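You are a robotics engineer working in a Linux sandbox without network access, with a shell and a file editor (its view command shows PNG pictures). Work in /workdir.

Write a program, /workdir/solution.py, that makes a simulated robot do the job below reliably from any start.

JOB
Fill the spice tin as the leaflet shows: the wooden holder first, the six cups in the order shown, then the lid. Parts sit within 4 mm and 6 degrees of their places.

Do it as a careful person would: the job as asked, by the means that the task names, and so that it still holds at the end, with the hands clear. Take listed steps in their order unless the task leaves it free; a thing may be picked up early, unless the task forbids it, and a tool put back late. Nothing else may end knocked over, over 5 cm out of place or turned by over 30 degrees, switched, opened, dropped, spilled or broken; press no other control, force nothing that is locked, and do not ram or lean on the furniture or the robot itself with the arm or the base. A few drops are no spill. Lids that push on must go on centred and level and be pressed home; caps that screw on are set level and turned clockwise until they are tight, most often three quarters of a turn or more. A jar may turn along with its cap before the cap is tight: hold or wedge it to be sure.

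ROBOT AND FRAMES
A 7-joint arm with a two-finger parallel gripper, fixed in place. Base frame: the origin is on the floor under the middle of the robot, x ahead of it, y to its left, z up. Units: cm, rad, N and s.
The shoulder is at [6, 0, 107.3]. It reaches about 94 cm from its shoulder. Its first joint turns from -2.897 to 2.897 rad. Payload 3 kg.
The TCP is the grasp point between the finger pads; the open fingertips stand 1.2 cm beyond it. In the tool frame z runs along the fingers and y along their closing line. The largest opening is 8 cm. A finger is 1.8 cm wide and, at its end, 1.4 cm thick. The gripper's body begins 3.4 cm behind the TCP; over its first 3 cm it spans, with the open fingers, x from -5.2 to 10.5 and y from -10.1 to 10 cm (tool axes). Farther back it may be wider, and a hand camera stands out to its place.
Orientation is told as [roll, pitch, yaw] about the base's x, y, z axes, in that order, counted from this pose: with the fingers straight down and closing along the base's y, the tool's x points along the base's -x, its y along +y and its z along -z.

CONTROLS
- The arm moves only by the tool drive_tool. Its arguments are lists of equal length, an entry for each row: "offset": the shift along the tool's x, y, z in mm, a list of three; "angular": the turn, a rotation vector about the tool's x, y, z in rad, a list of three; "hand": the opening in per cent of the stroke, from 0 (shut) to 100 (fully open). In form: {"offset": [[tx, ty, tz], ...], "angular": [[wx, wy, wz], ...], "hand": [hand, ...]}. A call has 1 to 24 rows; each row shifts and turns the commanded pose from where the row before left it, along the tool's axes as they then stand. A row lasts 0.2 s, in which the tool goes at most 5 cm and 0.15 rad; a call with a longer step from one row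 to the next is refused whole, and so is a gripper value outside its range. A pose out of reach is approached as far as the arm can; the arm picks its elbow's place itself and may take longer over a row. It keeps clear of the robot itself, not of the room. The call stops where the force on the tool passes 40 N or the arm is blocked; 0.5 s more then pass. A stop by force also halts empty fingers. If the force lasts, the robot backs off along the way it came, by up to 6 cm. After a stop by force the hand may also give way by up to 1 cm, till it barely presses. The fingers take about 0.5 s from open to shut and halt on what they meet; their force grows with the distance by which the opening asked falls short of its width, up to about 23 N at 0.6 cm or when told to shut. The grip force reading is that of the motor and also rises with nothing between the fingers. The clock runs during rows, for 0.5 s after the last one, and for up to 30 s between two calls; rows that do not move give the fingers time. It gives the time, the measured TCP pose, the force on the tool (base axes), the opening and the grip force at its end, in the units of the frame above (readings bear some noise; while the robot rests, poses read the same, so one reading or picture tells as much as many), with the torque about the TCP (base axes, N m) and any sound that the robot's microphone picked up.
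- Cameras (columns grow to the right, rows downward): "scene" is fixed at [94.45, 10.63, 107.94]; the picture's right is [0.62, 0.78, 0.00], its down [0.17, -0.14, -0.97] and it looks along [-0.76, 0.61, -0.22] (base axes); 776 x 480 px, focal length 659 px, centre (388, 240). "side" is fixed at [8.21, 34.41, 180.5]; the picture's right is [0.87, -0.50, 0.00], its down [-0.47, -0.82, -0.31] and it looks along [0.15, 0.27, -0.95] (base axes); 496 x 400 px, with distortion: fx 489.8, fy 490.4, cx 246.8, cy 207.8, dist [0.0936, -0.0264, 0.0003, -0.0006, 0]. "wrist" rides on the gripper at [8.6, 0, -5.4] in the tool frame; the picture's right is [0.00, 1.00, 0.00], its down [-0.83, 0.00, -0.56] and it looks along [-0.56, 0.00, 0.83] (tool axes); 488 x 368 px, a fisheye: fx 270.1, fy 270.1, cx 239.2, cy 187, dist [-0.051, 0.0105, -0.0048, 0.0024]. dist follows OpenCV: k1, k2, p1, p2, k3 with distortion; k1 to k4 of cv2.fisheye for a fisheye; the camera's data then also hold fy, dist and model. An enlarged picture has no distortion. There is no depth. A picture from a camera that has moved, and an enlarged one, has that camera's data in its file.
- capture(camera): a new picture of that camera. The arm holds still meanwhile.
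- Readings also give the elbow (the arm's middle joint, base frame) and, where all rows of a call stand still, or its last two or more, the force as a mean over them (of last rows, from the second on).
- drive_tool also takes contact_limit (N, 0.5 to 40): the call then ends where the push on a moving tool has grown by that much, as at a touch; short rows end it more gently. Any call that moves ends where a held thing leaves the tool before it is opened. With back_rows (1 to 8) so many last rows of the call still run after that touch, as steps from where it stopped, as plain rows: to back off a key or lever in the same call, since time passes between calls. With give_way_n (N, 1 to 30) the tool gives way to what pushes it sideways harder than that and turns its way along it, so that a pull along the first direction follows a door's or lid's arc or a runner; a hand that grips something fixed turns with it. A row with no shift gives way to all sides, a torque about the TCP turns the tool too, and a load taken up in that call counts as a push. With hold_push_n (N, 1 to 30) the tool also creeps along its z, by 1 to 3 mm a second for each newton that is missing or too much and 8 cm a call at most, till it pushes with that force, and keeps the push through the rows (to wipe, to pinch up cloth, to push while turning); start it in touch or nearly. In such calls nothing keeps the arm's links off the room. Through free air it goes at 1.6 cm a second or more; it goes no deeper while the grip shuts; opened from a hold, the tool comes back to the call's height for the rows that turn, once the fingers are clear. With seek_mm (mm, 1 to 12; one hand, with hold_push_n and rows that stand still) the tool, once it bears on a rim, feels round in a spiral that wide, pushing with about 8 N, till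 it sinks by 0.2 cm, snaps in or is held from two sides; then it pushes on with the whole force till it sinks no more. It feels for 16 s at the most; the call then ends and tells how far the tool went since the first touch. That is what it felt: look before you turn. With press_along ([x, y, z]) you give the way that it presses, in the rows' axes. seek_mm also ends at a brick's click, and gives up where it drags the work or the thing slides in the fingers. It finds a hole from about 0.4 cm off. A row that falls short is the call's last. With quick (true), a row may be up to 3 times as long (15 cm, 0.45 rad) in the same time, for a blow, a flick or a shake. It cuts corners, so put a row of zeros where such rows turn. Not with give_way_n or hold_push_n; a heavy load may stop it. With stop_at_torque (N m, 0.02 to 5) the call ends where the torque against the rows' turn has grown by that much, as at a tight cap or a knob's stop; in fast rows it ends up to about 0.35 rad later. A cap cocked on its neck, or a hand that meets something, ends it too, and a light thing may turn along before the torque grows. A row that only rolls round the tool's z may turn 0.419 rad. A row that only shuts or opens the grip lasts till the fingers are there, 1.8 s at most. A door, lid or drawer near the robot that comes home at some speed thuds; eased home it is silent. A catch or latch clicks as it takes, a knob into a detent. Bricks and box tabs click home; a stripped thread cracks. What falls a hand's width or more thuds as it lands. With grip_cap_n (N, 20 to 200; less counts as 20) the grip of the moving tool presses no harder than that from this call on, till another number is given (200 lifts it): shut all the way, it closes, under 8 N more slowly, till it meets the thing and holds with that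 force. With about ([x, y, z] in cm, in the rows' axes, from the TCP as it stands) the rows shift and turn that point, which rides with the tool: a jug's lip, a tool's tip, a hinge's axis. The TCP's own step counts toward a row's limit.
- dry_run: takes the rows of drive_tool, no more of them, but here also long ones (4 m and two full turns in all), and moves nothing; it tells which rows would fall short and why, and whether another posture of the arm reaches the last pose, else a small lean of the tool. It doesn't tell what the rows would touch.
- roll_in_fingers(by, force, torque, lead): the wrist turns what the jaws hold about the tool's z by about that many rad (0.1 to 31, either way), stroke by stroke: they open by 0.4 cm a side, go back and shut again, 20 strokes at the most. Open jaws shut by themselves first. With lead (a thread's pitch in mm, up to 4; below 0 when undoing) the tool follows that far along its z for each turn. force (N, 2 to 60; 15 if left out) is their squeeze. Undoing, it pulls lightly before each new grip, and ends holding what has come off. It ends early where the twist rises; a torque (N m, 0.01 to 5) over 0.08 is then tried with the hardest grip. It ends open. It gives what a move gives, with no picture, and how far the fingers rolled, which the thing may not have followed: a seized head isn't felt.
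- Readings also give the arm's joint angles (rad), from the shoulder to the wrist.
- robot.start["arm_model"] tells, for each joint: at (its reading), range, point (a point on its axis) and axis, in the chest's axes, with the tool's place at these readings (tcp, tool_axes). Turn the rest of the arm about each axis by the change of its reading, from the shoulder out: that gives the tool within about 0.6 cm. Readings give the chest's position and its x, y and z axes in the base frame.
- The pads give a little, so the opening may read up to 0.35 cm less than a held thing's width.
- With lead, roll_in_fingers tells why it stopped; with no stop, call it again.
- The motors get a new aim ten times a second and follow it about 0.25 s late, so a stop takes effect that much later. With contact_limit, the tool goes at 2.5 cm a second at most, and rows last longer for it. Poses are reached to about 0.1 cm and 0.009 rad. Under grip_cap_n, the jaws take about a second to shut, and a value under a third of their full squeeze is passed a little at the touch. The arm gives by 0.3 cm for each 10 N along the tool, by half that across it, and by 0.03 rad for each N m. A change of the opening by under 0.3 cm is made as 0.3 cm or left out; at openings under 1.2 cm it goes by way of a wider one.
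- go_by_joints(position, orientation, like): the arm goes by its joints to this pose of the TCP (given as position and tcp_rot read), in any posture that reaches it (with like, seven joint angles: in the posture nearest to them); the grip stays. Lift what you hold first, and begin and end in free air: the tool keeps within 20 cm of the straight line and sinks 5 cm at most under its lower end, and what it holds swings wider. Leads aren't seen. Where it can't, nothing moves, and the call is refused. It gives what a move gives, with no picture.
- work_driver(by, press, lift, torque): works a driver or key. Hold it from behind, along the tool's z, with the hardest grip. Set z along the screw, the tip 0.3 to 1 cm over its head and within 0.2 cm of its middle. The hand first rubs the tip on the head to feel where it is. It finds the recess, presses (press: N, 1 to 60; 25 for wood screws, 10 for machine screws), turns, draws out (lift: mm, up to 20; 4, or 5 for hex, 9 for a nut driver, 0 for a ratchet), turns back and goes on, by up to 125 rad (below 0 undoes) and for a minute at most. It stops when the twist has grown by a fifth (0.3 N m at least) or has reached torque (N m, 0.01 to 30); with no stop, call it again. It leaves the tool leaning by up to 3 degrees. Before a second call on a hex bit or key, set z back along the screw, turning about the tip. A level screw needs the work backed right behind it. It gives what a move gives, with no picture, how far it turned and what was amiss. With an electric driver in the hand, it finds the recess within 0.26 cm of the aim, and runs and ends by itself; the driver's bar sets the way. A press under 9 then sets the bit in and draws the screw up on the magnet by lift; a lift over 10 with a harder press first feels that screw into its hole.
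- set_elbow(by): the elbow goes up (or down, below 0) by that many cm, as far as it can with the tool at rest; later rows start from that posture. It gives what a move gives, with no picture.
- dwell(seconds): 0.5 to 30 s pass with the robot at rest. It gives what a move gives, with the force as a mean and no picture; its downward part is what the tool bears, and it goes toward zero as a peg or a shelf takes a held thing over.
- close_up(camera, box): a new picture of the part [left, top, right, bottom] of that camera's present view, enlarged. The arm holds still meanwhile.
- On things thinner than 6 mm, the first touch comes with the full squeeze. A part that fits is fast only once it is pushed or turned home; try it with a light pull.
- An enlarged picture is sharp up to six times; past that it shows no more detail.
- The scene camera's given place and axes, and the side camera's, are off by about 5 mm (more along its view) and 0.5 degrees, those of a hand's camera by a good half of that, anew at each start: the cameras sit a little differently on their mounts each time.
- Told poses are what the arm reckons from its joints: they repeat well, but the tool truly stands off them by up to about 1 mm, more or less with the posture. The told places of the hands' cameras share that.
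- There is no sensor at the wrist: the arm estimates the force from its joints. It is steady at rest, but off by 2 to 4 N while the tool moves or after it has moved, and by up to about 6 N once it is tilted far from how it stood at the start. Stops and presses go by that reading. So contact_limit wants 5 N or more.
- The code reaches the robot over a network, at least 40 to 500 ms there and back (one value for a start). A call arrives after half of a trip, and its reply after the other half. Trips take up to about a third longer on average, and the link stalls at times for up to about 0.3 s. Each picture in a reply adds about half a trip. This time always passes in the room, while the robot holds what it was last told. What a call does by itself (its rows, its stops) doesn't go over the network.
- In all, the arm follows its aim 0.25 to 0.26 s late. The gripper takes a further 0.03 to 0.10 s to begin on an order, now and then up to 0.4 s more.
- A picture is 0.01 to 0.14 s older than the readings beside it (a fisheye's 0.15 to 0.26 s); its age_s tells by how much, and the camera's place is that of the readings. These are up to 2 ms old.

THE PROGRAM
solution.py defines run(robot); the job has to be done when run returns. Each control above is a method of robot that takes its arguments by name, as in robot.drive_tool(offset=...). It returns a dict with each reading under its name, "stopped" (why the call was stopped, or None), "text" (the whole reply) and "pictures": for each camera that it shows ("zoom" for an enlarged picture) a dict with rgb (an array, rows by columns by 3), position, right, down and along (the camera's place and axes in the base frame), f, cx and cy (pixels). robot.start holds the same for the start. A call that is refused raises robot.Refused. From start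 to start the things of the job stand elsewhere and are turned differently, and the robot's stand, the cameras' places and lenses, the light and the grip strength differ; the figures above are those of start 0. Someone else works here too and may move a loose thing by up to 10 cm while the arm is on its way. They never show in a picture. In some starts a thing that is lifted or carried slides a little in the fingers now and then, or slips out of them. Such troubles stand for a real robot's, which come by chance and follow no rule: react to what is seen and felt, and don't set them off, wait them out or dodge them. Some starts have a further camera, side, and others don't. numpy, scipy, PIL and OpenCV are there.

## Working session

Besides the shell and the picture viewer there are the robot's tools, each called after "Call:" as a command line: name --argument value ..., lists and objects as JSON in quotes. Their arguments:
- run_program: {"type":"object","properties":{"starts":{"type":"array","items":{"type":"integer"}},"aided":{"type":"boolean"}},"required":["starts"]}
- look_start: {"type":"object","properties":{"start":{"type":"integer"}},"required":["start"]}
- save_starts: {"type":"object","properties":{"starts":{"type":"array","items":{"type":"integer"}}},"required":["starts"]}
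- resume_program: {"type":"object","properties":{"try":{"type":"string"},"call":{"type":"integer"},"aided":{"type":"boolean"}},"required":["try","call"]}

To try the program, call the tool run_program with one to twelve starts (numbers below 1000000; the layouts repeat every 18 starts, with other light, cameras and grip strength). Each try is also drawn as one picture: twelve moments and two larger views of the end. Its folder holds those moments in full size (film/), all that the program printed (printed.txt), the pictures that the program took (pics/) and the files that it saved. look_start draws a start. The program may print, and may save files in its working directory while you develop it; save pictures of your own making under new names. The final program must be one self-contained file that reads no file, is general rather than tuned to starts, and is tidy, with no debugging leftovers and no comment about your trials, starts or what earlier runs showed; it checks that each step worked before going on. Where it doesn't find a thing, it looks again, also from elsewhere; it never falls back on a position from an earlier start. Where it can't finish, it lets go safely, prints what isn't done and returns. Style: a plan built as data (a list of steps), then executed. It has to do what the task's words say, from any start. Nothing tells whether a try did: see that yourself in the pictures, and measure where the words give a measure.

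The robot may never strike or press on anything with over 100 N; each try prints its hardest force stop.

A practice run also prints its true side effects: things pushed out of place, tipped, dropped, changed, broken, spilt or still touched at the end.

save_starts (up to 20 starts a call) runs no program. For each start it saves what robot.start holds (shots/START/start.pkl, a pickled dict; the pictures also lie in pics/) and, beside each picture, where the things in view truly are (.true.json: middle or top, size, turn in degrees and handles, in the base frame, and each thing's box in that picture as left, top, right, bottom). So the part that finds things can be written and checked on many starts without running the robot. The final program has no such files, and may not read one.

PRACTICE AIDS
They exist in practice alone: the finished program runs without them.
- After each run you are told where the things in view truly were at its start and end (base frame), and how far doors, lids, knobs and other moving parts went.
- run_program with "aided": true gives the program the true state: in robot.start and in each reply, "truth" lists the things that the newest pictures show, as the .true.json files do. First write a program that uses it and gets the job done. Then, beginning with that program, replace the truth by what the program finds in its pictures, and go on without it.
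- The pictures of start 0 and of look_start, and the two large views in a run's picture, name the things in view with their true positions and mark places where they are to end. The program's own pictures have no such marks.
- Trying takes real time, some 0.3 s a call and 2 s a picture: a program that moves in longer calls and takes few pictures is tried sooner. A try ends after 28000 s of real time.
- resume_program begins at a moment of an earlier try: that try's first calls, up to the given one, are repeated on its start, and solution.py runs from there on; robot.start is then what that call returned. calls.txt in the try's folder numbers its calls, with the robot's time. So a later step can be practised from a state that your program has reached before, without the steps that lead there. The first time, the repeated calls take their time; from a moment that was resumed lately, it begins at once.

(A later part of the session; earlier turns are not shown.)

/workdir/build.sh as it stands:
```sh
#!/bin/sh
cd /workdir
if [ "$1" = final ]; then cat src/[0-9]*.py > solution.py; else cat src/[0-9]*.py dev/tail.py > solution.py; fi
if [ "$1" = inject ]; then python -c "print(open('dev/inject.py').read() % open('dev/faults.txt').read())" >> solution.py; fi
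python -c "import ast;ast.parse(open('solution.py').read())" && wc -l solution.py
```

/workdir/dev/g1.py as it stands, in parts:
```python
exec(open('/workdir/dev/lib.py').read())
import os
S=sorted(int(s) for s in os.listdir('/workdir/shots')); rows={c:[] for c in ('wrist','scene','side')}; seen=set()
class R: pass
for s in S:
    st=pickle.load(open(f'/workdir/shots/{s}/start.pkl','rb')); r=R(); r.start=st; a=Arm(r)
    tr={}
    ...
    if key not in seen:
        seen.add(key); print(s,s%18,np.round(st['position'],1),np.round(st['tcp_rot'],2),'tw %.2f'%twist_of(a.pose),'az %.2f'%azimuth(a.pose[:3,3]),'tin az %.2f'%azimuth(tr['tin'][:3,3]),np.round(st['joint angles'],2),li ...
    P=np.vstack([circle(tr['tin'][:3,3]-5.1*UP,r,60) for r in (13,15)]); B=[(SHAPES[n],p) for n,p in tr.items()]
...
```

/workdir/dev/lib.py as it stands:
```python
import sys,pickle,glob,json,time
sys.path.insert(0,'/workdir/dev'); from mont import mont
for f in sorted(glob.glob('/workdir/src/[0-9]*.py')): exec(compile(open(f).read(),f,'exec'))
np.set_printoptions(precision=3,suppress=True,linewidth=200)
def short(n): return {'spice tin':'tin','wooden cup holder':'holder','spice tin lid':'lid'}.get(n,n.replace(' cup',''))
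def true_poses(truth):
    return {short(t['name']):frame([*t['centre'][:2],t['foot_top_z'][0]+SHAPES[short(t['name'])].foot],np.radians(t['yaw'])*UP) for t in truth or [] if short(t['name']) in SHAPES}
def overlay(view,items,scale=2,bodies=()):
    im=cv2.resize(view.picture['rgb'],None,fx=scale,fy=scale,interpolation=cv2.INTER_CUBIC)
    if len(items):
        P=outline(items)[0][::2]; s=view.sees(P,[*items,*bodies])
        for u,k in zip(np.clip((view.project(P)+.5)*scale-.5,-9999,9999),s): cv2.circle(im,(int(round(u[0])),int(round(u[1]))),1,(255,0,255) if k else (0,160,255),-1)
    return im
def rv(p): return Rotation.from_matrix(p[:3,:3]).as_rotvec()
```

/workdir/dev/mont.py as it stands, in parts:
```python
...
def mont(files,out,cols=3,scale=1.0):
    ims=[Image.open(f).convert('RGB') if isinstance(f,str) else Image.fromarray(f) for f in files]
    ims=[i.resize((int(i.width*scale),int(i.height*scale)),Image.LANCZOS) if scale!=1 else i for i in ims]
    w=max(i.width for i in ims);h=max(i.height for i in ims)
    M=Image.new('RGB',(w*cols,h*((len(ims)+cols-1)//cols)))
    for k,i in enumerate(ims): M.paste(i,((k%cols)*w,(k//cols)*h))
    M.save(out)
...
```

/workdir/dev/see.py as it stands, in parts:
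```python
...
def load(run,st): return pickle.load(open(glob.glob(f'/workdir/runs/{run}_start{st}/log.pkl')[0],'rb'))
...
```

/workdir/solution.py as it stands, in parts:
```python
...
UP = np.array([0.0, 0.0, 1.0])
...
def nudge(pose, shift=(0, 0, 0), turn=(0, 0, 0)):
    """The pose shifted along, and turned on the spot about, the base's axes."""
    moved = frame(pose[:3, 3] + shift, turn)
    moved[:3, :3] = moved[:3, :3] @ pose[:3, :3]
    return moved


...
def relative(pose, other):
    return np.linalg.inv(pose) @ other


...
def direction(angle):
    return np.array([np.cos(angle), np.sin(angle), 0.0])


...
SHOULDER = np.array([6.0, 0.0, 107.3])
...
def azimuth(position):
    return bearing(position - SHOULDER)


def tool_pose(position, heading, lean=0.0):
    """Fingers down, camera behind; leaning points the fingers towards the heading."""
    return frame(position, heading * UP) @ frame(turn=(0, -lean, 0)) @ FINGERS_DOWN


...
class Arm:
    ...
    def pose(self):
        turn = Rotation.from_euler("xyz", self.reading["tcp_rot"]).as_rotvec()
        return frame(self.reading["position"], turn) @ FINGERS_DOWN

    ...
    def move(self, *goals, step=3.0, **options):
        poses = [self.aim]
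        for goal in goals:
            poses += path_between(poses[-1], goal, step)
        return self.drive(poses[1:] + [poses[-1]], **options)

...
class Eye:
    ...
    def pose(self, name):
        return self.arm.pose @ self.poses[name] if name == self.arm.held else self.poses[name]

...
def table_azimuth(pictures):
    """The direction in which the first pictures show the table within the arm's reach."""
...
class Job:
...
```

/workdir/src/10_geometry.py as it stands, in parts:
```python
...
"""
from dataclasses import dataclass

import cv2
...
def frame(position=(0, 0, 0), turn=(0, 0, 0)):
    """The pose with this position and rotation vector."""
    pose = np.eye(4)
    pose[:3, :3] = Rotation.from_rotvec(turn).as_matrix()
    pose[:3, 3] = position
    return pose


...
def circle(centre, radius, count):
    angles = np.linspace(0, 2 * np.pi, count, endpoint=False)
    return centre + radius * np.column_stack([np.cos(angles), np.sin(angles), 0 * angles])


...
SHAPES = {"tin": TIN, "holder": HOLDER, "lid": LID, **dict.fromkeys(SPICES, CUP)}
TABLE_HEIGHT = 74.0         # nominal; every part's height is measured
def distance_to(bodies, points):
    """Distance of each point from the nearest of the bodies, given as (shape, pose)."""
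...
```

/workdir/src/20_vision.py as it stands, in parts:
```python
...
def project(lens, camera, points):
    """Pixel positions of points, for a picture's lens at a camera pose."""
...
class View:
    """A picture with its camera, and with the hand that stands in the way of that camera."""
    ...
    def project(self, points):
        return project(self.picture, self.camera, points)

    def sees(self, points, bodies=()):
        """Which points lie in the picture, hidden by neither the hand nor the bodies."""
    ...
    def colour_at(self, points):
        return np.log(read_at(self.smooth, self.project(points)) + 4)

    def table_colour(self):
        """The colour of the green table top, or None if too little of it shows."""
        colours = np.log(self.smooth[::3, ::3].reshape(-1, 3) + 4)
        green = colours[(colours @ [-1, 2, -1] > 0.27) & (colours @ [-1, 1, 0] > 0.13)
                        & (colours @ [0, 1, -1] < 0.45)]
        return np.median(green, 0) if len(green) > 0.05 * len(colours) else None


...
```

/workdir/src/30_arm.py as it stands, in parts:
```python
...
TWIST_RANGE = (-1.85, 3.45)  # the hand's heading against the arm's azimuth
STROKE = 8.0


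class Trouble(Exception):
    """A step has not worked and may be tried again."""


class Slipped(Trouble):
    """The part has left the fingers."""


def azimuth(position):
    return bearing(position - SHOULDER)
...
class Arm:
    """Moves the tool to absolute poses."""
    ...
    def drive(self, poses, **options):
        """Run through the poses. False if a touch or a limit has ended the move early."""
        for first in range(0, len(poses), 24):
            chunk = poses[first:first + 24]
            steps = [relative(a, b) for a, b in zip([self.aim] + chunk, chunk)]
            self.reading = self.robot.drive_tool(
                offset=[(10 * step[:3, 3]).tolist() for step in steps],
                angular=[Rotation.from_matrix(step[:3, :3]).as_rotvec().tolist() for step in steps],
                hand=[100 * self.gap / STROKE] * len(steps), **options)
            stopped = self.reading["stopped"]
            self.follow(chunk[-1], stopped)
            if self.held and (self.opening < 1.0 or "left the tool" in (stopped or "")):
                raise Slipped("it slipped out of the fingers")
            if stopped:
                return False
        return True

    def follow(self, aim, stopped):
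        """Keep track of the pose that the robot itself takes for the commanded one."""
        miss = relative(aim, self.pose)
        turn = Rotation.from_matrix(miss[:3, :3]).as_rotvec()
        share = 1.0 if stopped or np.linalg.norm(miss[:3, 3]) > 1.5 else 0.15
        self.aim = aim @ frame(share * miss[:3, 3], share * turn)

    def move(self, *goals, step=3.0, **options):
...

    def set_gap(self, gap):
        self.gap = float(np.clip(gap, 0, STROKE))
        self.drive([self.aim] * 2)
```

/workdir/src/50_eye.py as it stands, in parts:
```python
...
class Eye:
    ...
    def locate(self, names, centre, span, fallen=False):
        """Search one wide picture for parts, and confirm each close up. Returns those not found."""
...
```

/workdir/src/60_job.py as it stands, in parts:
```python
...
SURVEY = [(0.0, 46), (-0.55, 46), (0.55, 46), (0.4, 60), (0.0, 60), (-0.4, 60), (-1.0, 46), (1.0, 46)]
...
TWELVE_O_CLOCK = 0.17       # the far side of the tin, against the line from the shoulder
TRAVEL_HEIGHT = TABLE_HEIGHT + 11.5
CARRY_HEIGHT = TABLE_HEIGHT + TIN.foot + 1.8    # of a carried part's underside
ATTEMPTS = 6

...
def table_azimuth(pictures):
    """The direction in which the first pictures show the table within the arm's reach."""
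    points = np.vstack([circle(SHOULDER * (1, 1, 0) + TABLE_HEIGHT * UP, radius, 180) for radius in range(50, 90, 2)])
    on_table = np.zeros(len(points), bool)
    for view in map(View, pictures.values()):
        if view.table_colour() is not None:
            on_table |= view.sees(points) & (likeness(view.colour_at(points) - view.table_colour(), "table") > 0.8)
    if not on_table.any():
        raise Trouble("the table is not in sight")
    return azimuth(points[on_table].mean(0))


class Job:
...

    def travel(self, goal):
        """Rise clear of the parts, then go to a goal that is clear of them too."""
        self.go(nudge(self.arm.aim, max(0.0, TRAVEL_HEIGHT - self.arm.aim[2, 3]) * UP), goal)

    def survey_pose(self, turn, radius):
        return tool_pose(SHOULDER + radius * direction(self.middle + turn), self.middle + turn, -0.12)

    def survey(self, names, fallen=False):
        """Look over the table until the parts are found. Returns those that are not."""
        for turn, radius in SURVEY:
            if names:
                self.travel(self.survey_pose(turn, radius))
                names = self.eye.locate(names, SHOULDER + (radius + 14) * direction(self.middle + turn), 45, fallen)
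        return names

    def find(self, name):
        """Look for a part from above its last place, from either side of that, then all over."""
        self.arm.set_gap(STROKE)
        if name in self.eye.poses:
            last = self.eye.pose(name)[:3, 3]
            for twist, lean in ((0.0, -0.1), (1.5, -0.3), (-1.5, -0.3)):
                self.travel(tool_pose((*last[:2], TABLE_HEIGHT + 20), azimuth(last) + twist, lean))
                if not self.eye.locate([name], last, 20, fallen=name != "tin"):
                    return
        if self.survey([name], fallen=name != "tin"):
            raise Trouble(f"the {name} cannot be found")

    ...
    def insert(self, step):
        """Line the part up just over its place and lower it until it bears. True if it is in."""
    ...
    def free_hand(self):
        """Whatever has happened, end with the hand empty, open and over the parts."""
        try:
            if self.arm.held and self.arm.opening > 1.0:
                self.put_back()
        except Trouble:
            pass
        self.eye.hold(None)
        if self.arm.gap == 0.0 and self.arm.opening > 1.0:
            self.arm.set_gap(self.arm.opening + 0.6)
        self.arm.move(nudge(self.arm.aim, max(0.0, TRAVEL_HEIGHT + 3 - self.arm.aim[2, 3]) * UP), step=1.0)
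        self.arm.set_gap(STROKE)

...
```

View /tmp/a.png

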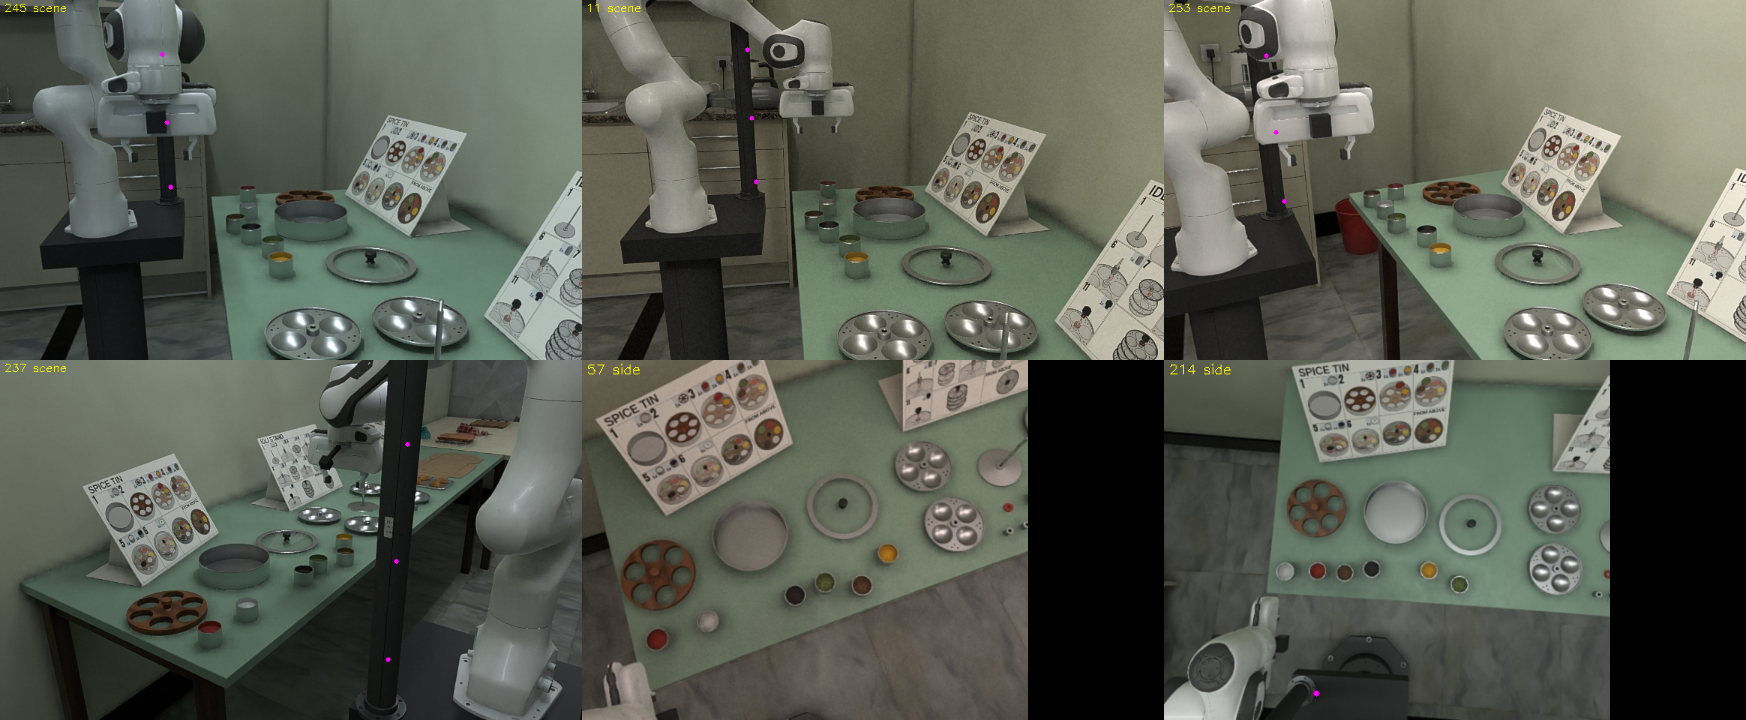

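```bash
cd /workdir && cat > /tmp/x.py <<'EOF'
exec(open('/workdir/dev/lib.py').read())
import os
for s in (57,214,215,233,202,240,0,254,205,226):
    st=pickle.load(open(f'/workdir/shots/{s}/start.pkl','rb')); m=st['arm_model']; P=np.array(m['point'])+[0,0,107.3]
    e,w=P[3],P[4]; print(s,'elbow',e.round(1),'wrist',w.round(1),'flange',P[6].round(1),'x at y=17: %.1f z %.1f'%tuple((e+(w-e)*(17-e[1])/(w-e)[1])[[0,2]]))
S=sorted(int(s) for s in os.listdir('/workdir/shots')); ims=[]
P=np.array([[-12,17,z] for z in (80,110,120,130,140,150,160)],float)
sc=[]
for s in S:
    st=pickle.load(open(f'/workdir/shots/{s}/start.pkl','rb'))
    for c in ('scene','side'):
        v=View(st['pictures'][c]); k=v.sees(P); sc.append((P[k,2].max() if k.any() else 0,s,c))
sc.sort(reverse=True); print(sc[:8])
for _,s,c in sc[:6]:
    st=pickle.load(open(f'/workdir/shots/{s}/start.pkl','rb')); v=View(st['pictures'][c]); im=v.picture['rgb'].copy()
    for u,p in zip(v.project(P),P): cv2.circle(im,(int(u[0]),int(u[1])),3,(255,0,255),-1); cv2.putText(im,'%d'%p[2],(int(u[0])+5,int(u[1])),0,.4,(255,255,0),1)
    cv2.putText(im,'%d %s'%(s,c),(5,15),0,.5,(255,255,0),1); ims.append(cv2.resize(im,(int(im.shape[1]*330/im.shape[0]),330)))
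w=max(i.shape[1] for i in ims); ims=[np.pad(i,((0,0),(0,w-i.shape[1]),(0,0))) for i in ims]
mont(ims,'/tmp/a.png',3,1)
EOF
python /tmp/x.py
```

```text
57 elbow [-10.3 -11.2 133.3] wrist [-13.   27.9 129.9] flange [-12.6  36.7 119.2] x at y=17: -12.3 z 130.9
214 elbow [-12.6  -8.8 132.6] wrist [-19.1  27.4 119. ] flange [-19.3  36.2 108.3] x at y=17: -17.3 z 122.9
215 elbow [  2.4   6.9 139. ] wrist [-14.8  40.6 128.6] flange [-18.8  48.4 117.9] x at y=17: -2.8 z 135.9
233 elbow [  2.2   8.9 138.5] wrist [-11.6  42.5 123.8] flange [-15.   50.7 113.1] x at y=17: -1.1 z 135.0
202 elbow [  1.   11.5 137.5] wrist [ -8.8  45.  119.5] flange [-11.2  53.5 108.8] x at y=17: -0.6 z 134.5
240 elbow [ -0.2   4.7 139. ] wrist [ -9.6  38.8 121.9] flange [-11.6  47.3 111.2] x at y=17: -3.6 z 132.8
0 elbow [  3.8   1.7 139.8] wrist [ -9.   33.6 120.9] flange [-12.2  41.8 110.2] x at y=17: -2.3 z 130.8
254 elbow [  0.9  12.  137.2] wrist [ -7.2  46.  119.4] flange [ -9.   54.6 108.6] x at y=17: -0.3 z 134.6
205 elbow [ -1.8   3.1 138.9] wrist [ -5.3  38.5 122.2] flange [ -5.6  47.3 111.5] x at y=17: -3.2 z 132.3
226 elbow [  2.8   6.  139.2] wrist [ -7.1  38.5 119.5] flange [ -9.6  46.9 108.8] x at y=17: -0.6 z 132.6
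[(np.float64(130.0), 253, 'scene'), (np.float64(130.0), 245, 'scene'), (np.float64(130.0), 237, 'scene'), (np.float64(130.0), 230, 'scene'), (np.float64(130.0), 223, 'scene'), (np.float64(130.0), 218, 'scene'), (np.float64(130.0), 217, 'scene'), (np.float64(130.0), 11, 'scene')]
```

View /tmp/a.png

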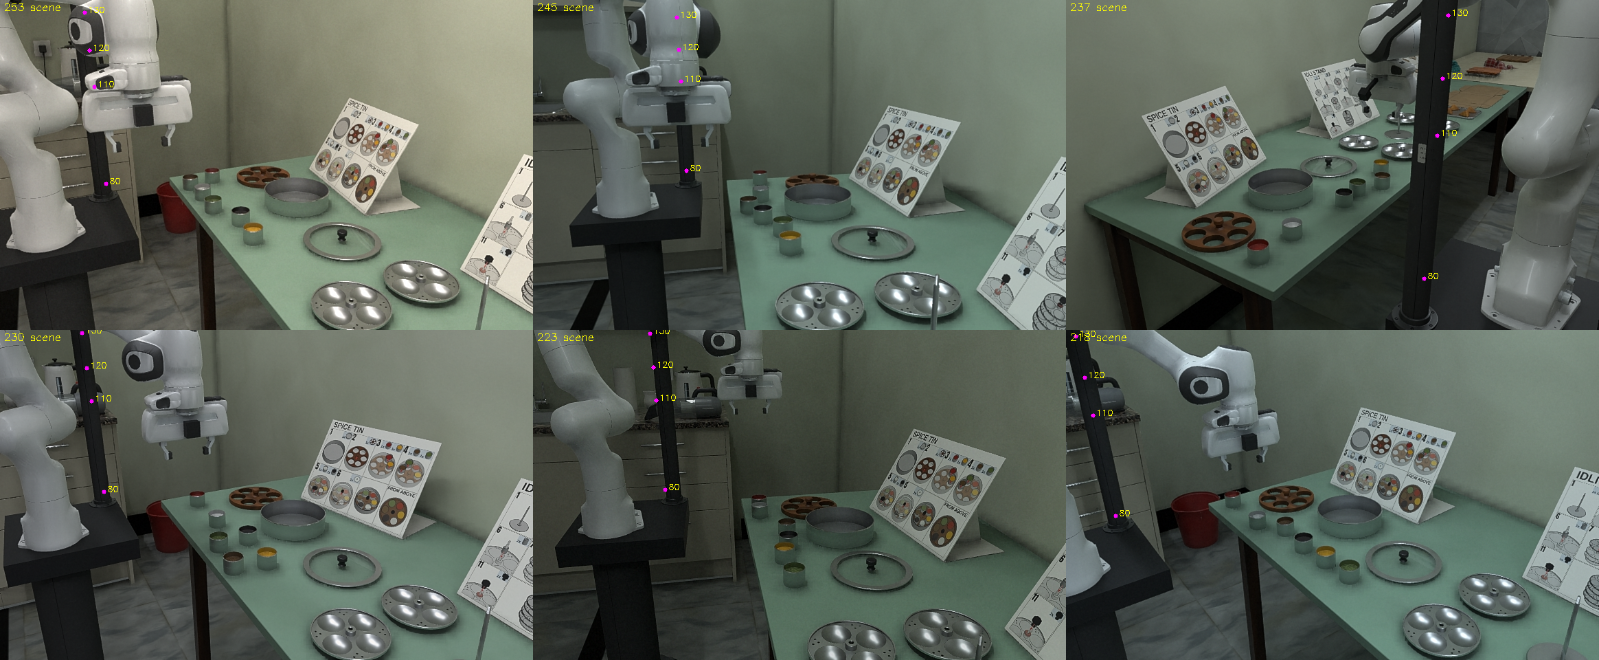

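```bash
cd /workdir && ./build.sh final && cat >> solution.py <<'EOF'

def run(robot):
    import os, re
    np.set_printoptions(precision=2, suppress=True, linewidth=200)
    job = Job(robot); arm = job.arm; out = open('tour.txt', 'w')
    job.middle = table_azimuth(robot.start['pictures'])
    def dry(poses):
        steps = [relative(a, b) for a, b in zip([arm.aim] + poses, poses)]
        return robot.dry_run(offset=[(10 * s[:3, 3]).tolist() for s in steps], angular=[Rotation.from_matrix(s[:3, :3]).as_rotvec().tolist() for s in steps], hand=[100] * len(steps))
    a0 = azimuth(arm.pose[:3, 3])
    if 'start1' in os.getcwd()[-6:]:
        p = nudge(tool_pose((30, 38, 120), np.pi + 0.45, 0.3), turn=(0, 0, 0))
        arm.move(tool_pose((34, 40, 118), 0.96 + 2.6, 0.9)); r = robot.capture(camera='wrist'); return
    for z in (115, 125, 135, 145, 155, 165):
        for r in (42, 32, 22):
            for lean in (0,):
                at = lambda a, r, z: tool_pose((*(SHOULDER + r * direction(a))[:2], z), 0.0, lean)
                poses = [at(a0, r, z)] + [at(a, r, z) for a in np.linspace(a0, 1.2, 4)[1:]] + [at(1.2, 46, 107)]
                d = dry(poses); print(z, r, {k: v for k, v in d.items() if k not in ('text', 'pictures', 'truth')} if (z, r) == (115, 42) else '', d['text'][:170].replace('\n', ' | '), file=out, flush=True)
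EOF
```

```text
1053 solution.py
```

Call:
run_program --starts '[214,1]' --aided true

```text
start 214: the program ran to its end; ended at 4 s after 18 calls; force stops 0; side effects: none; picture: runs/023_start214/film.png
truly, at the start (base frame, cm): spice tin middle [8.9, 73.3, 76.6], turned -179.0 degrees; wooden cup holder middle [-16.8, 73.6, 76.1], turned 138.0 degrees; turmeric cup middle [20.4, 55.7, 76.1], turned 50.0 degrees; chilli cup middle [-14.1, 53.3, 76.1], turned 59.0 degrees; fennel cup middle [30.0, 52.0, 76.1], turned -132.0 degrees; cumin cup middle [-5.7, 53.3, 76.1], turned 76.0 degrees; mustard cup middle [2.6, 55.1, 76.1], turned 161.0 degrees; salt cup middle [-23.9, 52.6, 76.1], turned -108.0 degrees; spice tin lid middle [33.4, 71.5, 75.6], turned -179.0 degrees
truly, at the end (base frame, cm): spice tin middle [8.9, 73.3, 76.6], turned -179.0 degrees; wooden cup holder middle [-16.8, 73.6, 76.1], turned 138.0 degrees; turmeric cup middle [20.4, 55.7, 76.1], turned 50.0 degrees; chilli cup middle [-14.1, 53.3, 76.1], turned 59.0 degrees; fennel cup middle [30.0, 52.0, 76.1], turned -132.0 degrees; cumin cup middle [-5.7, 53.3, 76.1], turned 76.0 degrees; mustard cup middle [2.6, 55.1, 76.1], turned 161.0 degrees; salt cup middle [-23.9, 52.6, 76.1], turned -108.0 degrees; spice tin lid middle [33.4, 71.5, 75.6], turned -179.0 degrees

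start 1: the program ran to its end; ended at 11 s after 3 calls; force stops 0; side effects: none; picture: runs/023_start1/film.png
truly, at the start (base frame, cm): spice tin middle [14.8, 70.0, 76.6], turned -168.0 degrees; wooden cup holder middle [-9.6, 70.4, 76.1], turned -6.0 degrees; turmeric cup middle [30.4, 48.2, 76.1], turned 114.0 degrees; chilli cup middle [-14.9, 53.2, 76.1], turned -159.0 degrees; fennel cup middle [8.4, 45.1, 76.1], turned 169.0 degrees; cumin cup middle [-12.0, 44.4, 76.1], turned 90.0 degrees; mustard cup middle [19.5, 49.3, 76.1], turned -81.0 degrees; salt cup middle [-2.0, 45.4, 76.1], turned -89.0 degrees; spice tin lid middle [40.8, 68.8, 75.6], turned -11.0 degrees
truly, at the end (base frame, cm): spice tin middle [14.8, 70.0, 76.6], turned -168.0 degrees; wooden cup holder middle [-9.6, 70.4, 76.1], turned -6.0 degrees; turmeric cup middle [30.4, 48.2, 76.1], turned 114.0 degrees; chilli cup middle [-14.9, 53.2, 76.1], turned -159.0 degrees; fennel cup middle [8.4, 45.1, 76.1], turned 169.0 degrees; cumin cup middle [-12.0, 44.4, 76.1], turned 90.0 degrees; mustard cup middle [19.5, 49.3, 76.1], turned -81.0 degrees; salt cup middle [-2.0, 45.4, 76.1], turned -89.0 degrees; spice tin lid middle [40.8, 68.8, 75.6], turned -11.0 degrees
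```

```bash
cd /workdir && cat $(ls -d runs/*_start214 | tail -1)/tour.txt; ls $(ls -d runs/*_start1 | tail -1)/pics; cat > /tmp/x.py <<'EOF'
exec(open('/workdir/dev/lib.py').read())
f=sorted(glob.glob(sorted(glob.glob('/workdir/runs/*_start1'))[-1]+'/pics/*wrist.png'))[-1]
j=json.load(open(f[:-3]+'json')); print(j); j['rgb']=cv2.imread(f)[...,::-1].copy(); v=View(j); im=cv2.resize(j['rgb'],None,fx=2,fy=2)
P=np.array([[-12,17,z] for z in range(80,190,10)],float)
for u,p in zip(2*v.project(P),P): cv2.circle(im,(int(u[0]),int(u[1])),3,(255,0,255),-1); cv2.putText(im,'%d'%p[2],(int(u[0])+15,int(u[1])),0,.4,(255,255,0),1)
cv2.imwrite('/tmp/a.png',im[...,::-1])
EOF
python /tmp/x.py
```

```text
115 42 {'stopped': None, 'would fall short': "row 2, 3, 4, 5 (row 2: the arm would meet the robot's body; short by 3.4 cm and 0.0 rad; another posture of the arm reaches the last pose)"} would fall short: row 2, 3, 4, 5 (row 2: the arm would meet the robot's body; short by 3.4 cm and 0.0 rad; another posture of the arm reaches the last pose)
115 32  would fall short: row 1, 2, 3, 4, 5 (row 1: the arm would meet the robot's body; short by 15.2 cm and 0.0 rad; another posture of the arm reaches the last pose)
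115 22  would fall short: row 1, 2, 3, 4, 5 (row 1: the arm would meet the robot's body; short by 23.7 cm and 0.0 rad; another posture of the arm reaches the last pose)
125 42  would fall short: row 1, 2, 3, 4, 5 (row 1: the arm would meet the robot's body; short by 2.9 cm and 0.0 rad; another posture of the arm reaches the last pose)
125 32  would fall short: row 1, 2, 3, 4, 5 (row 1: the arm would meet the robot's body; short by 21.5 cm and 0.0 rad; another posture of the arm reaches the last pose)
125 22  would fall short: row 1, 2, 3, 4, 5 (row 1: the arm would meet the robot's body; short by 29.7 cm and 0.0 rad; another posture of the arm reaches the last pose)
135 42  would fall short: row 1, 2, 3, 4, 5 (row 1: the arm would meet the robot's body; short by 12.8 cm and 0.0 rad; another posture of the arm reaches the last pose)
135 32  would fall short: row 1, 2, 3, 4, 5 (row 1: the arm would meet the robot's body; short by 26.4 cm and 0.0 rad; another posture of the arm reaches the last pose)
135 22  would fall short: row 1, 2, 3, 4, 5 (row 1: the arm would meet the robot's body; short by 36.6 cm and 0.0 rad; another posture of the arm reaches the last pose)
145 42  would fall short: row 1, 2, 3, 4, 5 (row 1: the arm would meet the robot's body; short by 22.8 cm and 0.0 rad; another posture of the arm reaches the last pose)
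145 32  would fall short: row 1, 2, 3, 4, 5 (row 1: the arm would meet the robot's body; short by 33.8 cm and 0.0 rad; another posture of the arm reaches the last pose)
145 22  would fall short: row 1, 2, 3, 4, 5 (row 1: the arm would meet the robot's body; short by 44.2 cm and 0.0 rad; another posture of the arm reaches the last pose)
155 42  would fall short: row 1, 2, 3, 4, 5 (row 1: the arm would meet the robot's body; short by 32.7 cm and 0.0 rad; another posture of the arm reaches the last pose)
155 32  would fall short: row 1, 2, 3, 4, 5 (row 1: the arm would meet the robot's body; short by 39.9 cm and 0.0 rad; another posture of the arm reaches the last pose)
155 22  would fall short: row 1, 2, 3, 4, 5 (row 1: the arm would meet the robot's body; short by 50.3 cm and 0.0 rad; another posture of the arm reaches the last pose)
165 42  would fall short: row 1, 2, 3, 4, 5 (row 1: the arm would meet the robot's body; short by 42.6 cm and 0.0 rad; another posture of the arm reaches the last pose)
165 32  would fall short: row 1, 2, 3, 4, 5 (row 1: the arm would meet the robot's body; short by 47.1 cm and 0.0 rad; another posture of the arm reaches the last pose)
165 22  would fall short: row 1, 2, 3, 4, 5 (row 1: the arm would meet the robot's body; short by 58.4 cm and 0.0 rad; another posture of the arm reaches the last pose)
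000_scene.json
000_scene.png
000_side.json
000_side.png
000_wrist.json
000_wrist.png
004_wrist.json
004_wrist.png
{'position': [42.81, 44.03, 114.52], 'right': [0.4026, -0.9153, -0.0044], 'down': [-0.066, -0.0339, 0.9973], 'along': [-0.913, -0.4013, -0.074], 'f': 270.1, 'cx': 239.2, 'cy': 187.0, 'fy': 270.1, 'dist': [-0.051, 0.0105, -0.0048, 0.0024], 'model': 'fisheye', 'age_s': 0.198}
```

View /tmp/a.png

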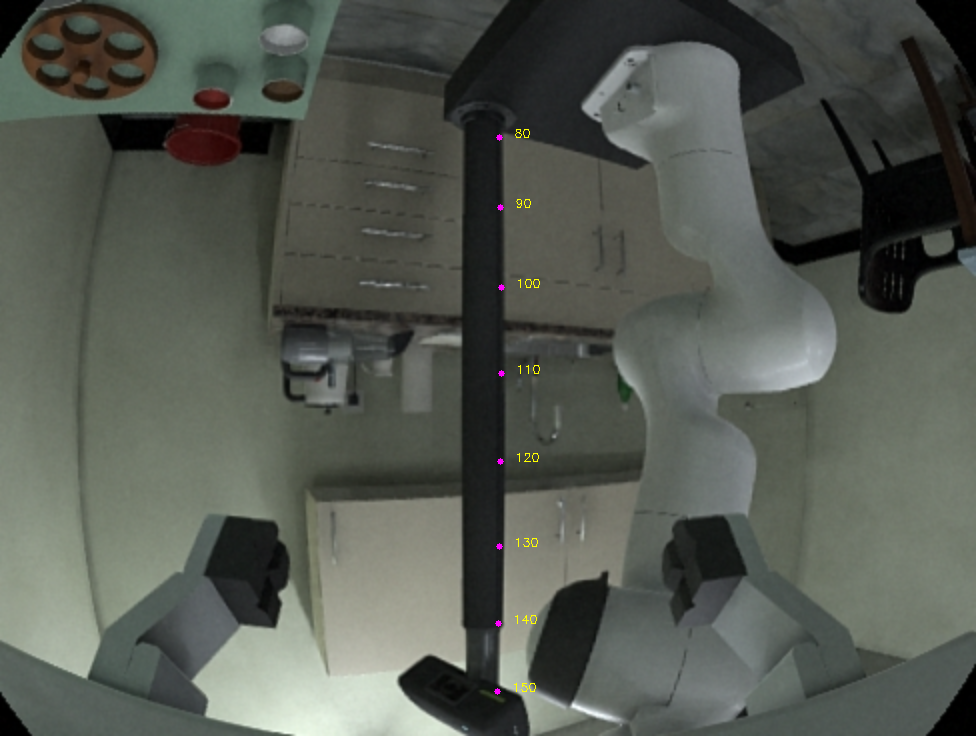

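```bash
cd /workdir && ./build.sh final && cat >> solution.py <<'EOF'

def run(robot):
    import os, re
    np.set_printoptions(precision=2, suppress=True, linewidth=200)
    job = Job(robot); arm = job.arm; out = open('tour.txt', 'w')
    job.middle = table_azimuth(robot.start['pictures'])
    def show(tag):
        r = arm.reading; arm.aim = arm.pose
        print(tag, 't', r['clock'], np.array(r['position']), np.array(r['joint angles']), np.array(r['elbow']), r['stopped'] or '', [l[48:130] for l in r['text'].splitlines() if 'reach' in l], file=out, flush=True)
    def joints(tag, a, r, z, j2, j4, quiet=False):
        pose = tool_pose((*(SHOULDER + r * direction(a))[:2], z), a)
        try:
            arm.reading = robot.go_by_joints(position=pose[:3, 3].tolist(), orientation=[0, 0, a], like=[a, j2, 0, j4, 0, np.pi - j2 - j4, 0])
            arm.aim = arm.pose
            if not quiet: show(tag)
            return True
        except robot.Refused as e: print(tag, 'refused', e, file=out, flush=True)
    show('start')
    joints('w1', 2.8, 46, 107, -0.2, 2.27)
    joints('w2', 2.8, 7, 154, -0.65, 1.15)
    joints('w3', job.middle, 7, 154, -0.65, 1.15)
    if not joints('w4', job.middle, 46, 107, -0.2, 2.27) or '214' not in os.getcwd(): return
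    for r in (46, 54, 62, 70):
        for tw in (0, -1.5, 1.5):
            joints('home', job.middle, 46, 107, -0.2, 2.27, True)
            P = [tool_pose((*(SHOULDER + r * direction(a))[:2], 86), a + tw, 0.1 if r > 65 else 0) for a in (1.9, 2.4)]
            try:
                arm.move(P[0]); arm.move(P[1], step=1.5)
            except robot.Refused: pass
            show('r %d tw %.1f az %.2f' % (r, tw, azimuth(arm.pose[:3, 3])))
            arm.move(nudge(P[0], 12 * UP))
EOF
```

```text
1053 solution.py
```

Call:
run_program --starts '[214,57]' --aided true

```text
start 214: the program ran to its end; ended at 218 s after 55 calls; force stops 0; side effects: none; picture: runs/024_start214/film.png
truly, at the start (base frame, cm): spice tin middle [8.9, 73.3, 76.6], turned -179.0 degrees; wooden cup holder middle [-16.8, 73.6, 76.1], turned 138.0 degrees; turmeric cup middle [20.4, 55.7, 76.1], turned 50.0 degrees; chilli cup middle [-14.1, 53.3, 76.1], turned 59.0 degrees; fennel cup middle [30.0, 52.0, 76.1], turned -132.0 degrees; cumin cup middle [-5.7, 53.3, 76.1], turned 76.0 degrees; mustard cup middle [2.6, 55.1, 76.1], turned 161.0 degrees; salt cup middle [-23.9, 52.6, 76.1], turned -108.0 degrees; spice tin lid middle [33.4, 71.5, 75.6], turned -179.0 degrees
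truly, at the end (base frame, cm): spice tin middle [8.9, 73.3, 76.6], turned -179.0 degrees; wooden cup holder middle [-16.8, 73.6, 76.1], turned 138.0 degrees; turmeric cup middle [20.4, 55.7, 76.1], turned 50.0 degrees; chilli cup middle [-14.1, 53.3, 76.1], turned 59.0 degrees; fennel cup middle [30.0, 52.0, 76.1], turned -132.0 degrees; cumin cup middle [-5.7, 53.3, 76.1], turned 76.0 degrees; mustard cup middle [2.6, 55.1, 76.1], turned 161.0 degrees; salt cup middle [-23.9, 52.6, 76.1], turned -108.0 degrees; spice tin lid middle [33.4, 71.5, 75.6], turned -179.0 degrees; leaflet middle [1.6, 102.8, 87.3], turned 12.0 degrees

start 57: the program ran to its end; ended at 13 s after 4 calls; force stops 0; side effects: none; picture: runs/024_start57/film.png
truly, at the start (base frame, cm): spice tin middle [11.3, 74.0, 76.6], turned 165.0 degrees; wooden cup holder middle [-14.8, 73.1, 76.1], turned 94.0 degrees; turmeric cup middle [43.9, 56.9, 76.1], turned 35.0 degrees; chilli cup middle [-18.2, 56.2, 76.1], turned -28.0 degrees; fennel cup middle [25.5, 55.3, 76.1], turned -108.0 degrees; cumin cup middle [34.2, 51.3, 76.1], turned 161.0 degrees; mustard cup middle [17.1, 54.8, 76.1], turned 1.0 degrees; salt cup middle [-5.5, 56.1, 76.1], turned 89.0 degrees; spice tin lid middle [38.5, 74.9, 75.6], turned -176.0 degrees
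truly, at the end (base frame, cm): spice tin middle [11.3, 74.0, 76.6], turned 165.0 degrees; wooden cup holder middle [-14.8, 73.1, 76.1], turned 94.0 degrees; turmeric cup middle [43.9, 56.9, 76.1], turned 35.0 degrees; chilli cup middle [-18.2, 56.2, 76.1], turned -28.0 degrees; fennel cup middle [25.5, 55.3, 76.1], turned -108.0 degrees; cumin cup middle [34.2, 51.3, 76.1], turned 161.0 degrees; mustard cup middle [17.1, 54.8, 76.1], turned 1.0 degrees; salt cup middle [-5.5, 56.1, 76.1], turned 89.0 degrees; spice tin lid middle [38.5, 74.9, 75.6], turned -176.0 degrees
```

```bash
cd /workdir && cat $(ls -d runs/*_start214 | tail -1)/tour.txt $(ls -d runs/*_start57 | tail -1)/tour.txt
```

```text
start t 0.0 [-19.29  36.19  98.3 ] [ 0.84 -0.72  1.3   2.48  0.81  1.07  1.59] [-12.6   -8.79 132.59]  []
w1 t 3.8 [-37.34  15.41 107.  ] [ 2.61 -0.26  0.18  2.36  0.05  1.04 -0.04] [  5.6   -1.5  139.88]  []
w2 t 7.1 [ -0.63   2.36 154.  ] [ 2.68 -0.68  0.02  1.19  0.02  2.63 -0.09] [ 17.9   -6.02 137.11]  []
w3 t 10.2 [  7.1    6.92 153.97] [ 1.36 -0.67  0.01  1.18  0.01  2.63 -0.04] [  3.22 -13.01 137.13]  []
w4 t 13.2 [ 13.31  45.43 107.01] [ 1.34 -0.26  0.07  2.36  0.02  1.04 -0.02] [  5.41  -0.   140.02]  []
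r 46 tw 0.0 az 2.37 t 24.3 [-26.93  31.98  86.  ] [ 0.86  1.2   1.48  2.42 -1.39  1.24  0.86] [ 19.11  28.01 117.91]  ["row 17 (row 17: the arm would meet the robot's body; short by 1.0 cm and 0.017 rad"]
r 46 tw -1.5 az 2.27 t 41.2 [-23.8   35.16  85.91] [ 0.98  0.49  1.21  2.48 -0.81  0.65  2.06] [  9.31  18.7  133.82]  ["row 14 (row 14: the arm would meet the robot's body; short by 1.4 cm and 0.035 rad"]
r 46 tw 1.5 az 2.37 t 59.7 [-26.9   32.19  86.01] [ 0.87  1.12  1.45  2.42 -1.33  1.17 -0.66] [ 18.39  27.39 120.1 ]  ["row 17 (row 17: the arm would meet the robot's body; short by 1.0 cm and 0.017 rad"]
r 54 tw 0.0 az 2.40 t 76.4 [-33.77  36.46  85.93] [ 1.69  0.42  0.69  2.24 -0.47  0.63  0.33] [ -1.38  17.9  133.61]  []
r 54 tw -1.5 az 2.40 t 92.2 [-33.77  36.36  85.8 ] [ 1.7   0.42  0.68  2.24 -0.46  0.63  1.82] [ -1.6   17.9  133.49]  []
r 54 tw 1.5 az 2.40 t 109.0 [-33.8   36.53  85.93] [ 1.72  0.41  0.66  2.24 -0.45  0.62 -1.19] [ -1.8   17.61 133.7 ]  []
r 62 tw 0.0 az 2.40 t 124.9 [-39.79  41.8   86.03] [ 1.89  0.58  0.54  1.93 -0.43  0.75  0.28] [ -5.31  20.81 129.91]  []
r 62 tw -1.5 az 2.40 t 141.2 [-39.69  41.84  85.99] [ 1.89  0.58  0.54  1.93 -0.42  0.75  1.77] [ -5.3   20.68 129.89]  []
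r 62 tw 1.5 az 2.40 t 158.4 [-39.7   41.9   85.86] [ 1.89  0.58  0.54  1.93 -0.43  0.75 -1.22] [ -5.28  20.79 129.79]  []
r 70 tw 0.0 az 2.40 t 176.3 [-45.63  47.28  85.94] [ 1.85  0.81  0.65  1.65 -0.64  0.8   0.37] [ -6.3   24.9  124.38]  []
r 70 tw -1.5 az 2.40 t 194.3 [-45.69  47.22  86.05] [ 1.84  0.89  0.75  1.53 -0.79  1.03  1.95] [ -7.    25.81 122.5 ]  []
r 70 tw 1.5 az 2.40 t 213.6 [-45.67  47.13  86.07] [ 1.85  0.85  0.67  1.57 -0.49  0.91 -1.25] [ -6.49  25.51 123.4 ]  []
start t 0.0 [-12.54  36.69 109.25] [ 0.94 -0.78  0.93  2.42  0.62  1.31  1.52] [-10.32 -11.2  133.3 ]  []
w1 t 3.5 [-37.37  15.4  107.  ] [ 2.61 -0.26  0.18  2.36  0.06  1.04 -0.05] [  5.6   -1.5  139.89]  []
w2 t 6.6 [ -0.65   2.33 154.  ] [ 2.7  -0.67  0.01  1.18  0.02  2.63 -0.08] [ 17.9   -5.78 137.1 ]  []
w3 t 9.8 [  7.52   6.83 153.99] [ 1.3  -0.67  0.    1.18  0.01  2.63 -0.04] [  2.49 -12.8  137.1 ]  []
w4 t 12.7 [ 15.78  45.   107.04] [ 1.28 -0.26  0.07  2.36  0.02  1.04 -0.02] [  5.4    0.1  139.99]  []
```

```bash
cd /workdir && cat > /tmp/e.py <<'EOF'
import sys; sys.path.insert(0,'/workdir/dev'); from sub import sub
sub('src/20_vision.py',('''        """The colour of the green table top, or None if too little of it shows."""
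        colours = np.log(self.smooth[::3, ::3].reshape(-1, 3) + 4)
        green = colours[(colours @ [-1, 2, -1] > 0.27) & (colours @ [-1, 1, 0] > 0.13)
                        & (colours @ [0, 1, -1] < 0.45)]
        return np.median(green, 0) if len(green) > 0.05 * len(colours) else None
''','''        """The colour of the table top, the greenest large area; None if none stands out."""
        colours = cv2.blur(self.image, (5, 5))[::3, ::3].reshape(-1, 3)
        colours = np.log(colours[colours[:, 1] > 30] + 4)
        green = colours[:, 1] - colours[:, 0]
        neutral, greenest = np.percentile(green, [10, 94])
        return np.median(colours[np.abs(green - greenest) < 0.04], 0) if greenest - neutral > 0.12 else None
'''))
sub('src/30_arm.py',
('''STROKE = 8.0
''','''STROKE = 8.0
# Elbow-up postures, fingers down: the TCP's radius and height, the shoulder's and elbow's angles.
SPREAD_OUT = (46.0, 107.3, -0.2, 2.3)
FOLDED_UP = (7.0, 154.0, -0.65, 1.15)
BEFORE_MAST, BEHIND_MAST = 2.0, 2.8     # azimuths either side of the mast on the robot's stand
'''),
('''        """Run through the poses. False if a touch or a limit has ended the move early."""''',
 '''        """Run through the poses. False if a touch or a limit has ended the move early."""'''),
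('''            stopped = self.reading["stopped"]
            self.follow(chunk[-1], stopped)
            if self.held and (self.opening < 1.0 or "left the tool" in (stopped or "")):
                raise Slipped("it slipped out of the fingers")
            if stopped:
                return False
        return True

    def follow(self, aim, stopped):
        """Keep track of the pose that the robot itself takes for the commanded one."""
        miss = relative(aim, self.pose)
        turn = Rotation.from_matrix(miss[:3, :3]).as_rotvec()
        share = 1.0 if stopped or np.linalg.norm(miss[:3, 3]) > 1.5 else 0.15
        self.aim = aim @ frame(share * miss[:3, 3], share * turn)
''','''            arrived = self.follow(chunk[-1])
            if self.held and (self.opening < 1.0 or "left the tool" in (self.reading["stopped"] or "")):
                raise Trouble("it slipped out of the fingers")
            if not arrived:
                return False
        return True

    def follow(self, aim):
        """Keep track of the pose that the robot takes for the commanded one. True if it is the aim."""
        miss = relative(aim, self.pose)
        shift, turn = miss[:3, 3], Rotation.from_matrix(miss[:3, :3]).as_rotvec()
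        error = np.linalg.norm(shift) + 10 * np.linalg.norm(turn)
        short = "out of reach" in self.reading["text"]
        ended = bool(self.reading["stopped"]) or error > (0.6 if short else 1.8)
        share = 1.0 if ended or short else 0.15
        self.aim = aim @ frame(share * shift, share * turn)
        return not ended
'''),
('''

class Slipped(Trouble):
    """The part has left the fingers."""
''',''),
('''    def set_gap(self, gap):''','''    def take_posture(self, angle, posture):
        radius, height, shoulder, elbow = posture
        self.reading = self.robot.go_by_joints(
            position=[*(SHOULDER + radius * direction(angle))[:2].tolist(), height], orientation=[0, 0, angle],
            like=[angle, shoulder, 0, elbow, 0, np.pi - shoulder - elbow, 0])
        self.aim = self.pose

    def face(self, angle):
        """Turn to this azimuth, elbow up. From behind the mast the way leads over the shoulder."""
        detour = [(BEHIND_MAST, SPREAD_OUT), (BEHIND_MAST, FOLDED_UP), (angle, FOLDED_UP)]
        for route in ([], detour):
            with suppress(self.robot.Refused):
                for stop in (*route, (angle, SPREAD_OUT)):
                    self.take_posture(*stop)
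                return

    def set_gap(self, gap):'''))
sub('src/10_geometry.py',('from dataclasses import dataclass\n','from contextlib import suppress\nfrom dataclasses import dataclass\n'))
sub('src/60_job.py',
('''        return tool_pose(SHOULDER + radius * direction(self.middle + turn), self.middle + turn, -0.12)
''','''        angle = min(self.middle + turn, BEFORE_MAST)
        return tool_pose(SHOULDER + radius * direction(angle), angle, -0.12)
'''),
('''        for turn, radius in SURVEY:
            if names:
                self.travel(self.survey_pose(turn, radius))
                names = self.eye.locate(names, SHOULDER + (radius + 14) * direction(self.middle + turn), 45, fallen)
        return names
''','''        self.rise_to(SWING_HEIGHT)
        self.arm.face(self.middle)
        for turn, radius in SURVEY:
            if names:
                self.arm.move(self.survey_pose(turn, radius))
                place = self.arm.pose[:3, 3]
                names = self.eye.locate(names, place + 14 * direction(azimuth(place)), 45, fallen)
        return names
'''),
('''    def travel(self, goal):''','''    def rise_to(self, height):
        if self.arm.aim[2, 3] < height:
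            self.arm.move(nudge(self.arm.aim, (height - self.arm.aim[2, 3]) * UP), step=1.5)

    def travel(self, goal):'''),
('''        self.arm.move(nudge(self.arm.aim, max(0.0, TRAVEL_HEIGHT + 3 - self.arm.aim[2, 3]) * UP), step=1.0)
''','''        self.rise_to(TRAVEL_HEIGHT + 3)
'''),
('''TRAVEL_HEIGHT = TABLE_HEIGHT + 11.5
''','''TRAVEL_HEIGHT = TABLE_HEIGHT + 11.5
SWING_HEIGHT = TABLE_HEIGHT + 22                # for moves by the joints, which stray more
'''),
('''                self.travel(tool_pose((*last[:2], TABLE_HEIGHT + 20), azimuth(last) + twist, lean))
''','''                self.rise_to(TRAVEL_HEIGHT)
                self.arm.move(tool_pose((*last[:2], TABLE_HEIGHT + 20), azimuth(last) + twist, lean))
'''))
sub('dev/inject.py',("raise Slipped(","raise Trouble("))
EOF
python /tmp/e.py && cat > dev/g2.py <<'EOF'
exec(open('/workdir/dev/lib.py').read())
import os
S=sorted(int(s) for s in os.listdir('/workdir/shots')); E={c:[] for c in ('wrist','scene','side')}; AZ=[]
class R: pass
for s in S:
    st=pickle.load(open(f'/workdir/shots/{s}/start.pkl','rb')); r=R(); r.start=st; a=Arm(r); tr={}
    for f in glob.glob(f'/workdir/shots/{s}/pics/*.true.json'): tr.update(true_poses(json.load(open(f))['things']))
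    P=np.vstack([circle(tr['tin'][:3,3]-5.1*UP,r,60) for r in (13,15)]); B=[(SHAPES[n],p) for n,p in tr.items()]; P=P[distance_to(B,P+0.3*UP)>1.5]
    for c,p in st['pictures'].items():
        v=View(p,None,a.pose if c=='wrist' else None,8.0); k=v.sees(P,B); t=v.table_colour()
        if t is None: print(s,c,'none',k.sum())
        elif k.sum()>20: d=t-np.median(v.colour_at(P[k]),0); E[c].append([d[1]-d[0],d[1]-d[2],d[1]])
    az=azimuth(tr['tin'][:3,3]); AZ.append([table_azimuth(st['pictures'])-az,table_azimuth({c:p for c,p in st['pictures'].items() if c!='side'})-az,table_azimuth({'s':st['pictures']['scene']})-az])
for c,e in E.items(): print(c,np.percentile(e,[0,10,50,90,100],axis=0).T)
print(np.percentile(AZ,[0,10,50,90,100],axis=0).T)
D=[];n=0
for f in sorted(glob.glob('/workdir/runs/012*/log.pkl')):
    for l in pickle.load(open(f,'rb')):
        if l['pic']['f']<271 and l.get('green') is not None:
            t=View(l['pic']).table_colour(); n+=1
            if t is not None: d=t-l['green']; D.append([d[1]-d[0],d[1]-d[2],d[1]])
print(n,len(D),np.percentile(D,[0,2,10,50,90,98,100],axis=0).T)
EOF
python dev/g2.py
```

```text
wrist [[-0.017 -0.011 -0.006  0.002  0.02 ]
 [-0.009 -0.005  0.     0.007  0.014]
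 [-0.08  -0.046 -0.017  0.026  0.085]]
scene [[-0.013 -0.006  0.     0.007  0.027]
 [-0.009 -0.003  0.003  0.009  0.021]
 [-0.187 -0.076  0.002  0.062  0.148]]
side [[-0.007 -0.003  0.002  0.012  0.029]
 [-0.008 -0.001  0.004  0.014  0.021]
 [-0.07  -0.018  0.016  0.049  0.103]]
[[-0.244 -0.179 -0.115 -0.043 -0.006]
 [-0.32  -0.224 -0.138 -0.062  0.016]
 [-0.298 -0.183 -0.105 -0.03   0.098]]
406 406 [[-0.165 -0.026 -0.009  0.     0.002  0.007  0.016]
 [-0.104 -0.032 -0.007 -0.001  0.002  0.005  0.014]
 [-0.4   -0.114 -0.017  0.002  0.035  0.1    0.314]]
```

```bash
cd /workdir && cat > /tmp/x.py <<'EOF'
exec(open('/workdir/dev/lib.py').read())
D={'survey':[],'other':[]}
for f in sorted(glob.glob('/workdir/runs/012*/log.pkl')):
    L=pickle.load(open(f,'rb')); first=None
    for l in L:
        if l['pic']['f']<271:
            t=View(l['pic']).table_colour()
            if first is None: first=t
            elif t is not None: d=t-first; D['survey' if 'wide' in l['tag'] else 'other'].append([d[1]-d[0],d[1]-d[2],d[1]])
for k,d in D.items(): print(k,len(d),np.percentile(d,[0,2,10,50,90,98,100],axis=0).T)
EOF
python /tmp/x.py
```

```text
survey 55 [[-0.012 -0.011 -0.007 -0.004  0.001  0.002  0.002]
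 [-0.011 -0.011 -0.008 -0.002  0.003  0.007  0.011]
 [-0.227 -0.156 -0.101  0.006  0.115  0.15   0.202]]
other 406 [[-0.153 -0.035 -0.014 -0.004  0.001  0.003  0.004]
 [-0.081 -0.018 -0.008  0.001  0.009  0.014  0.019]
 [-0.48  -0.322 -0.213 -0.037  0.091  0.163  0.206]]
```

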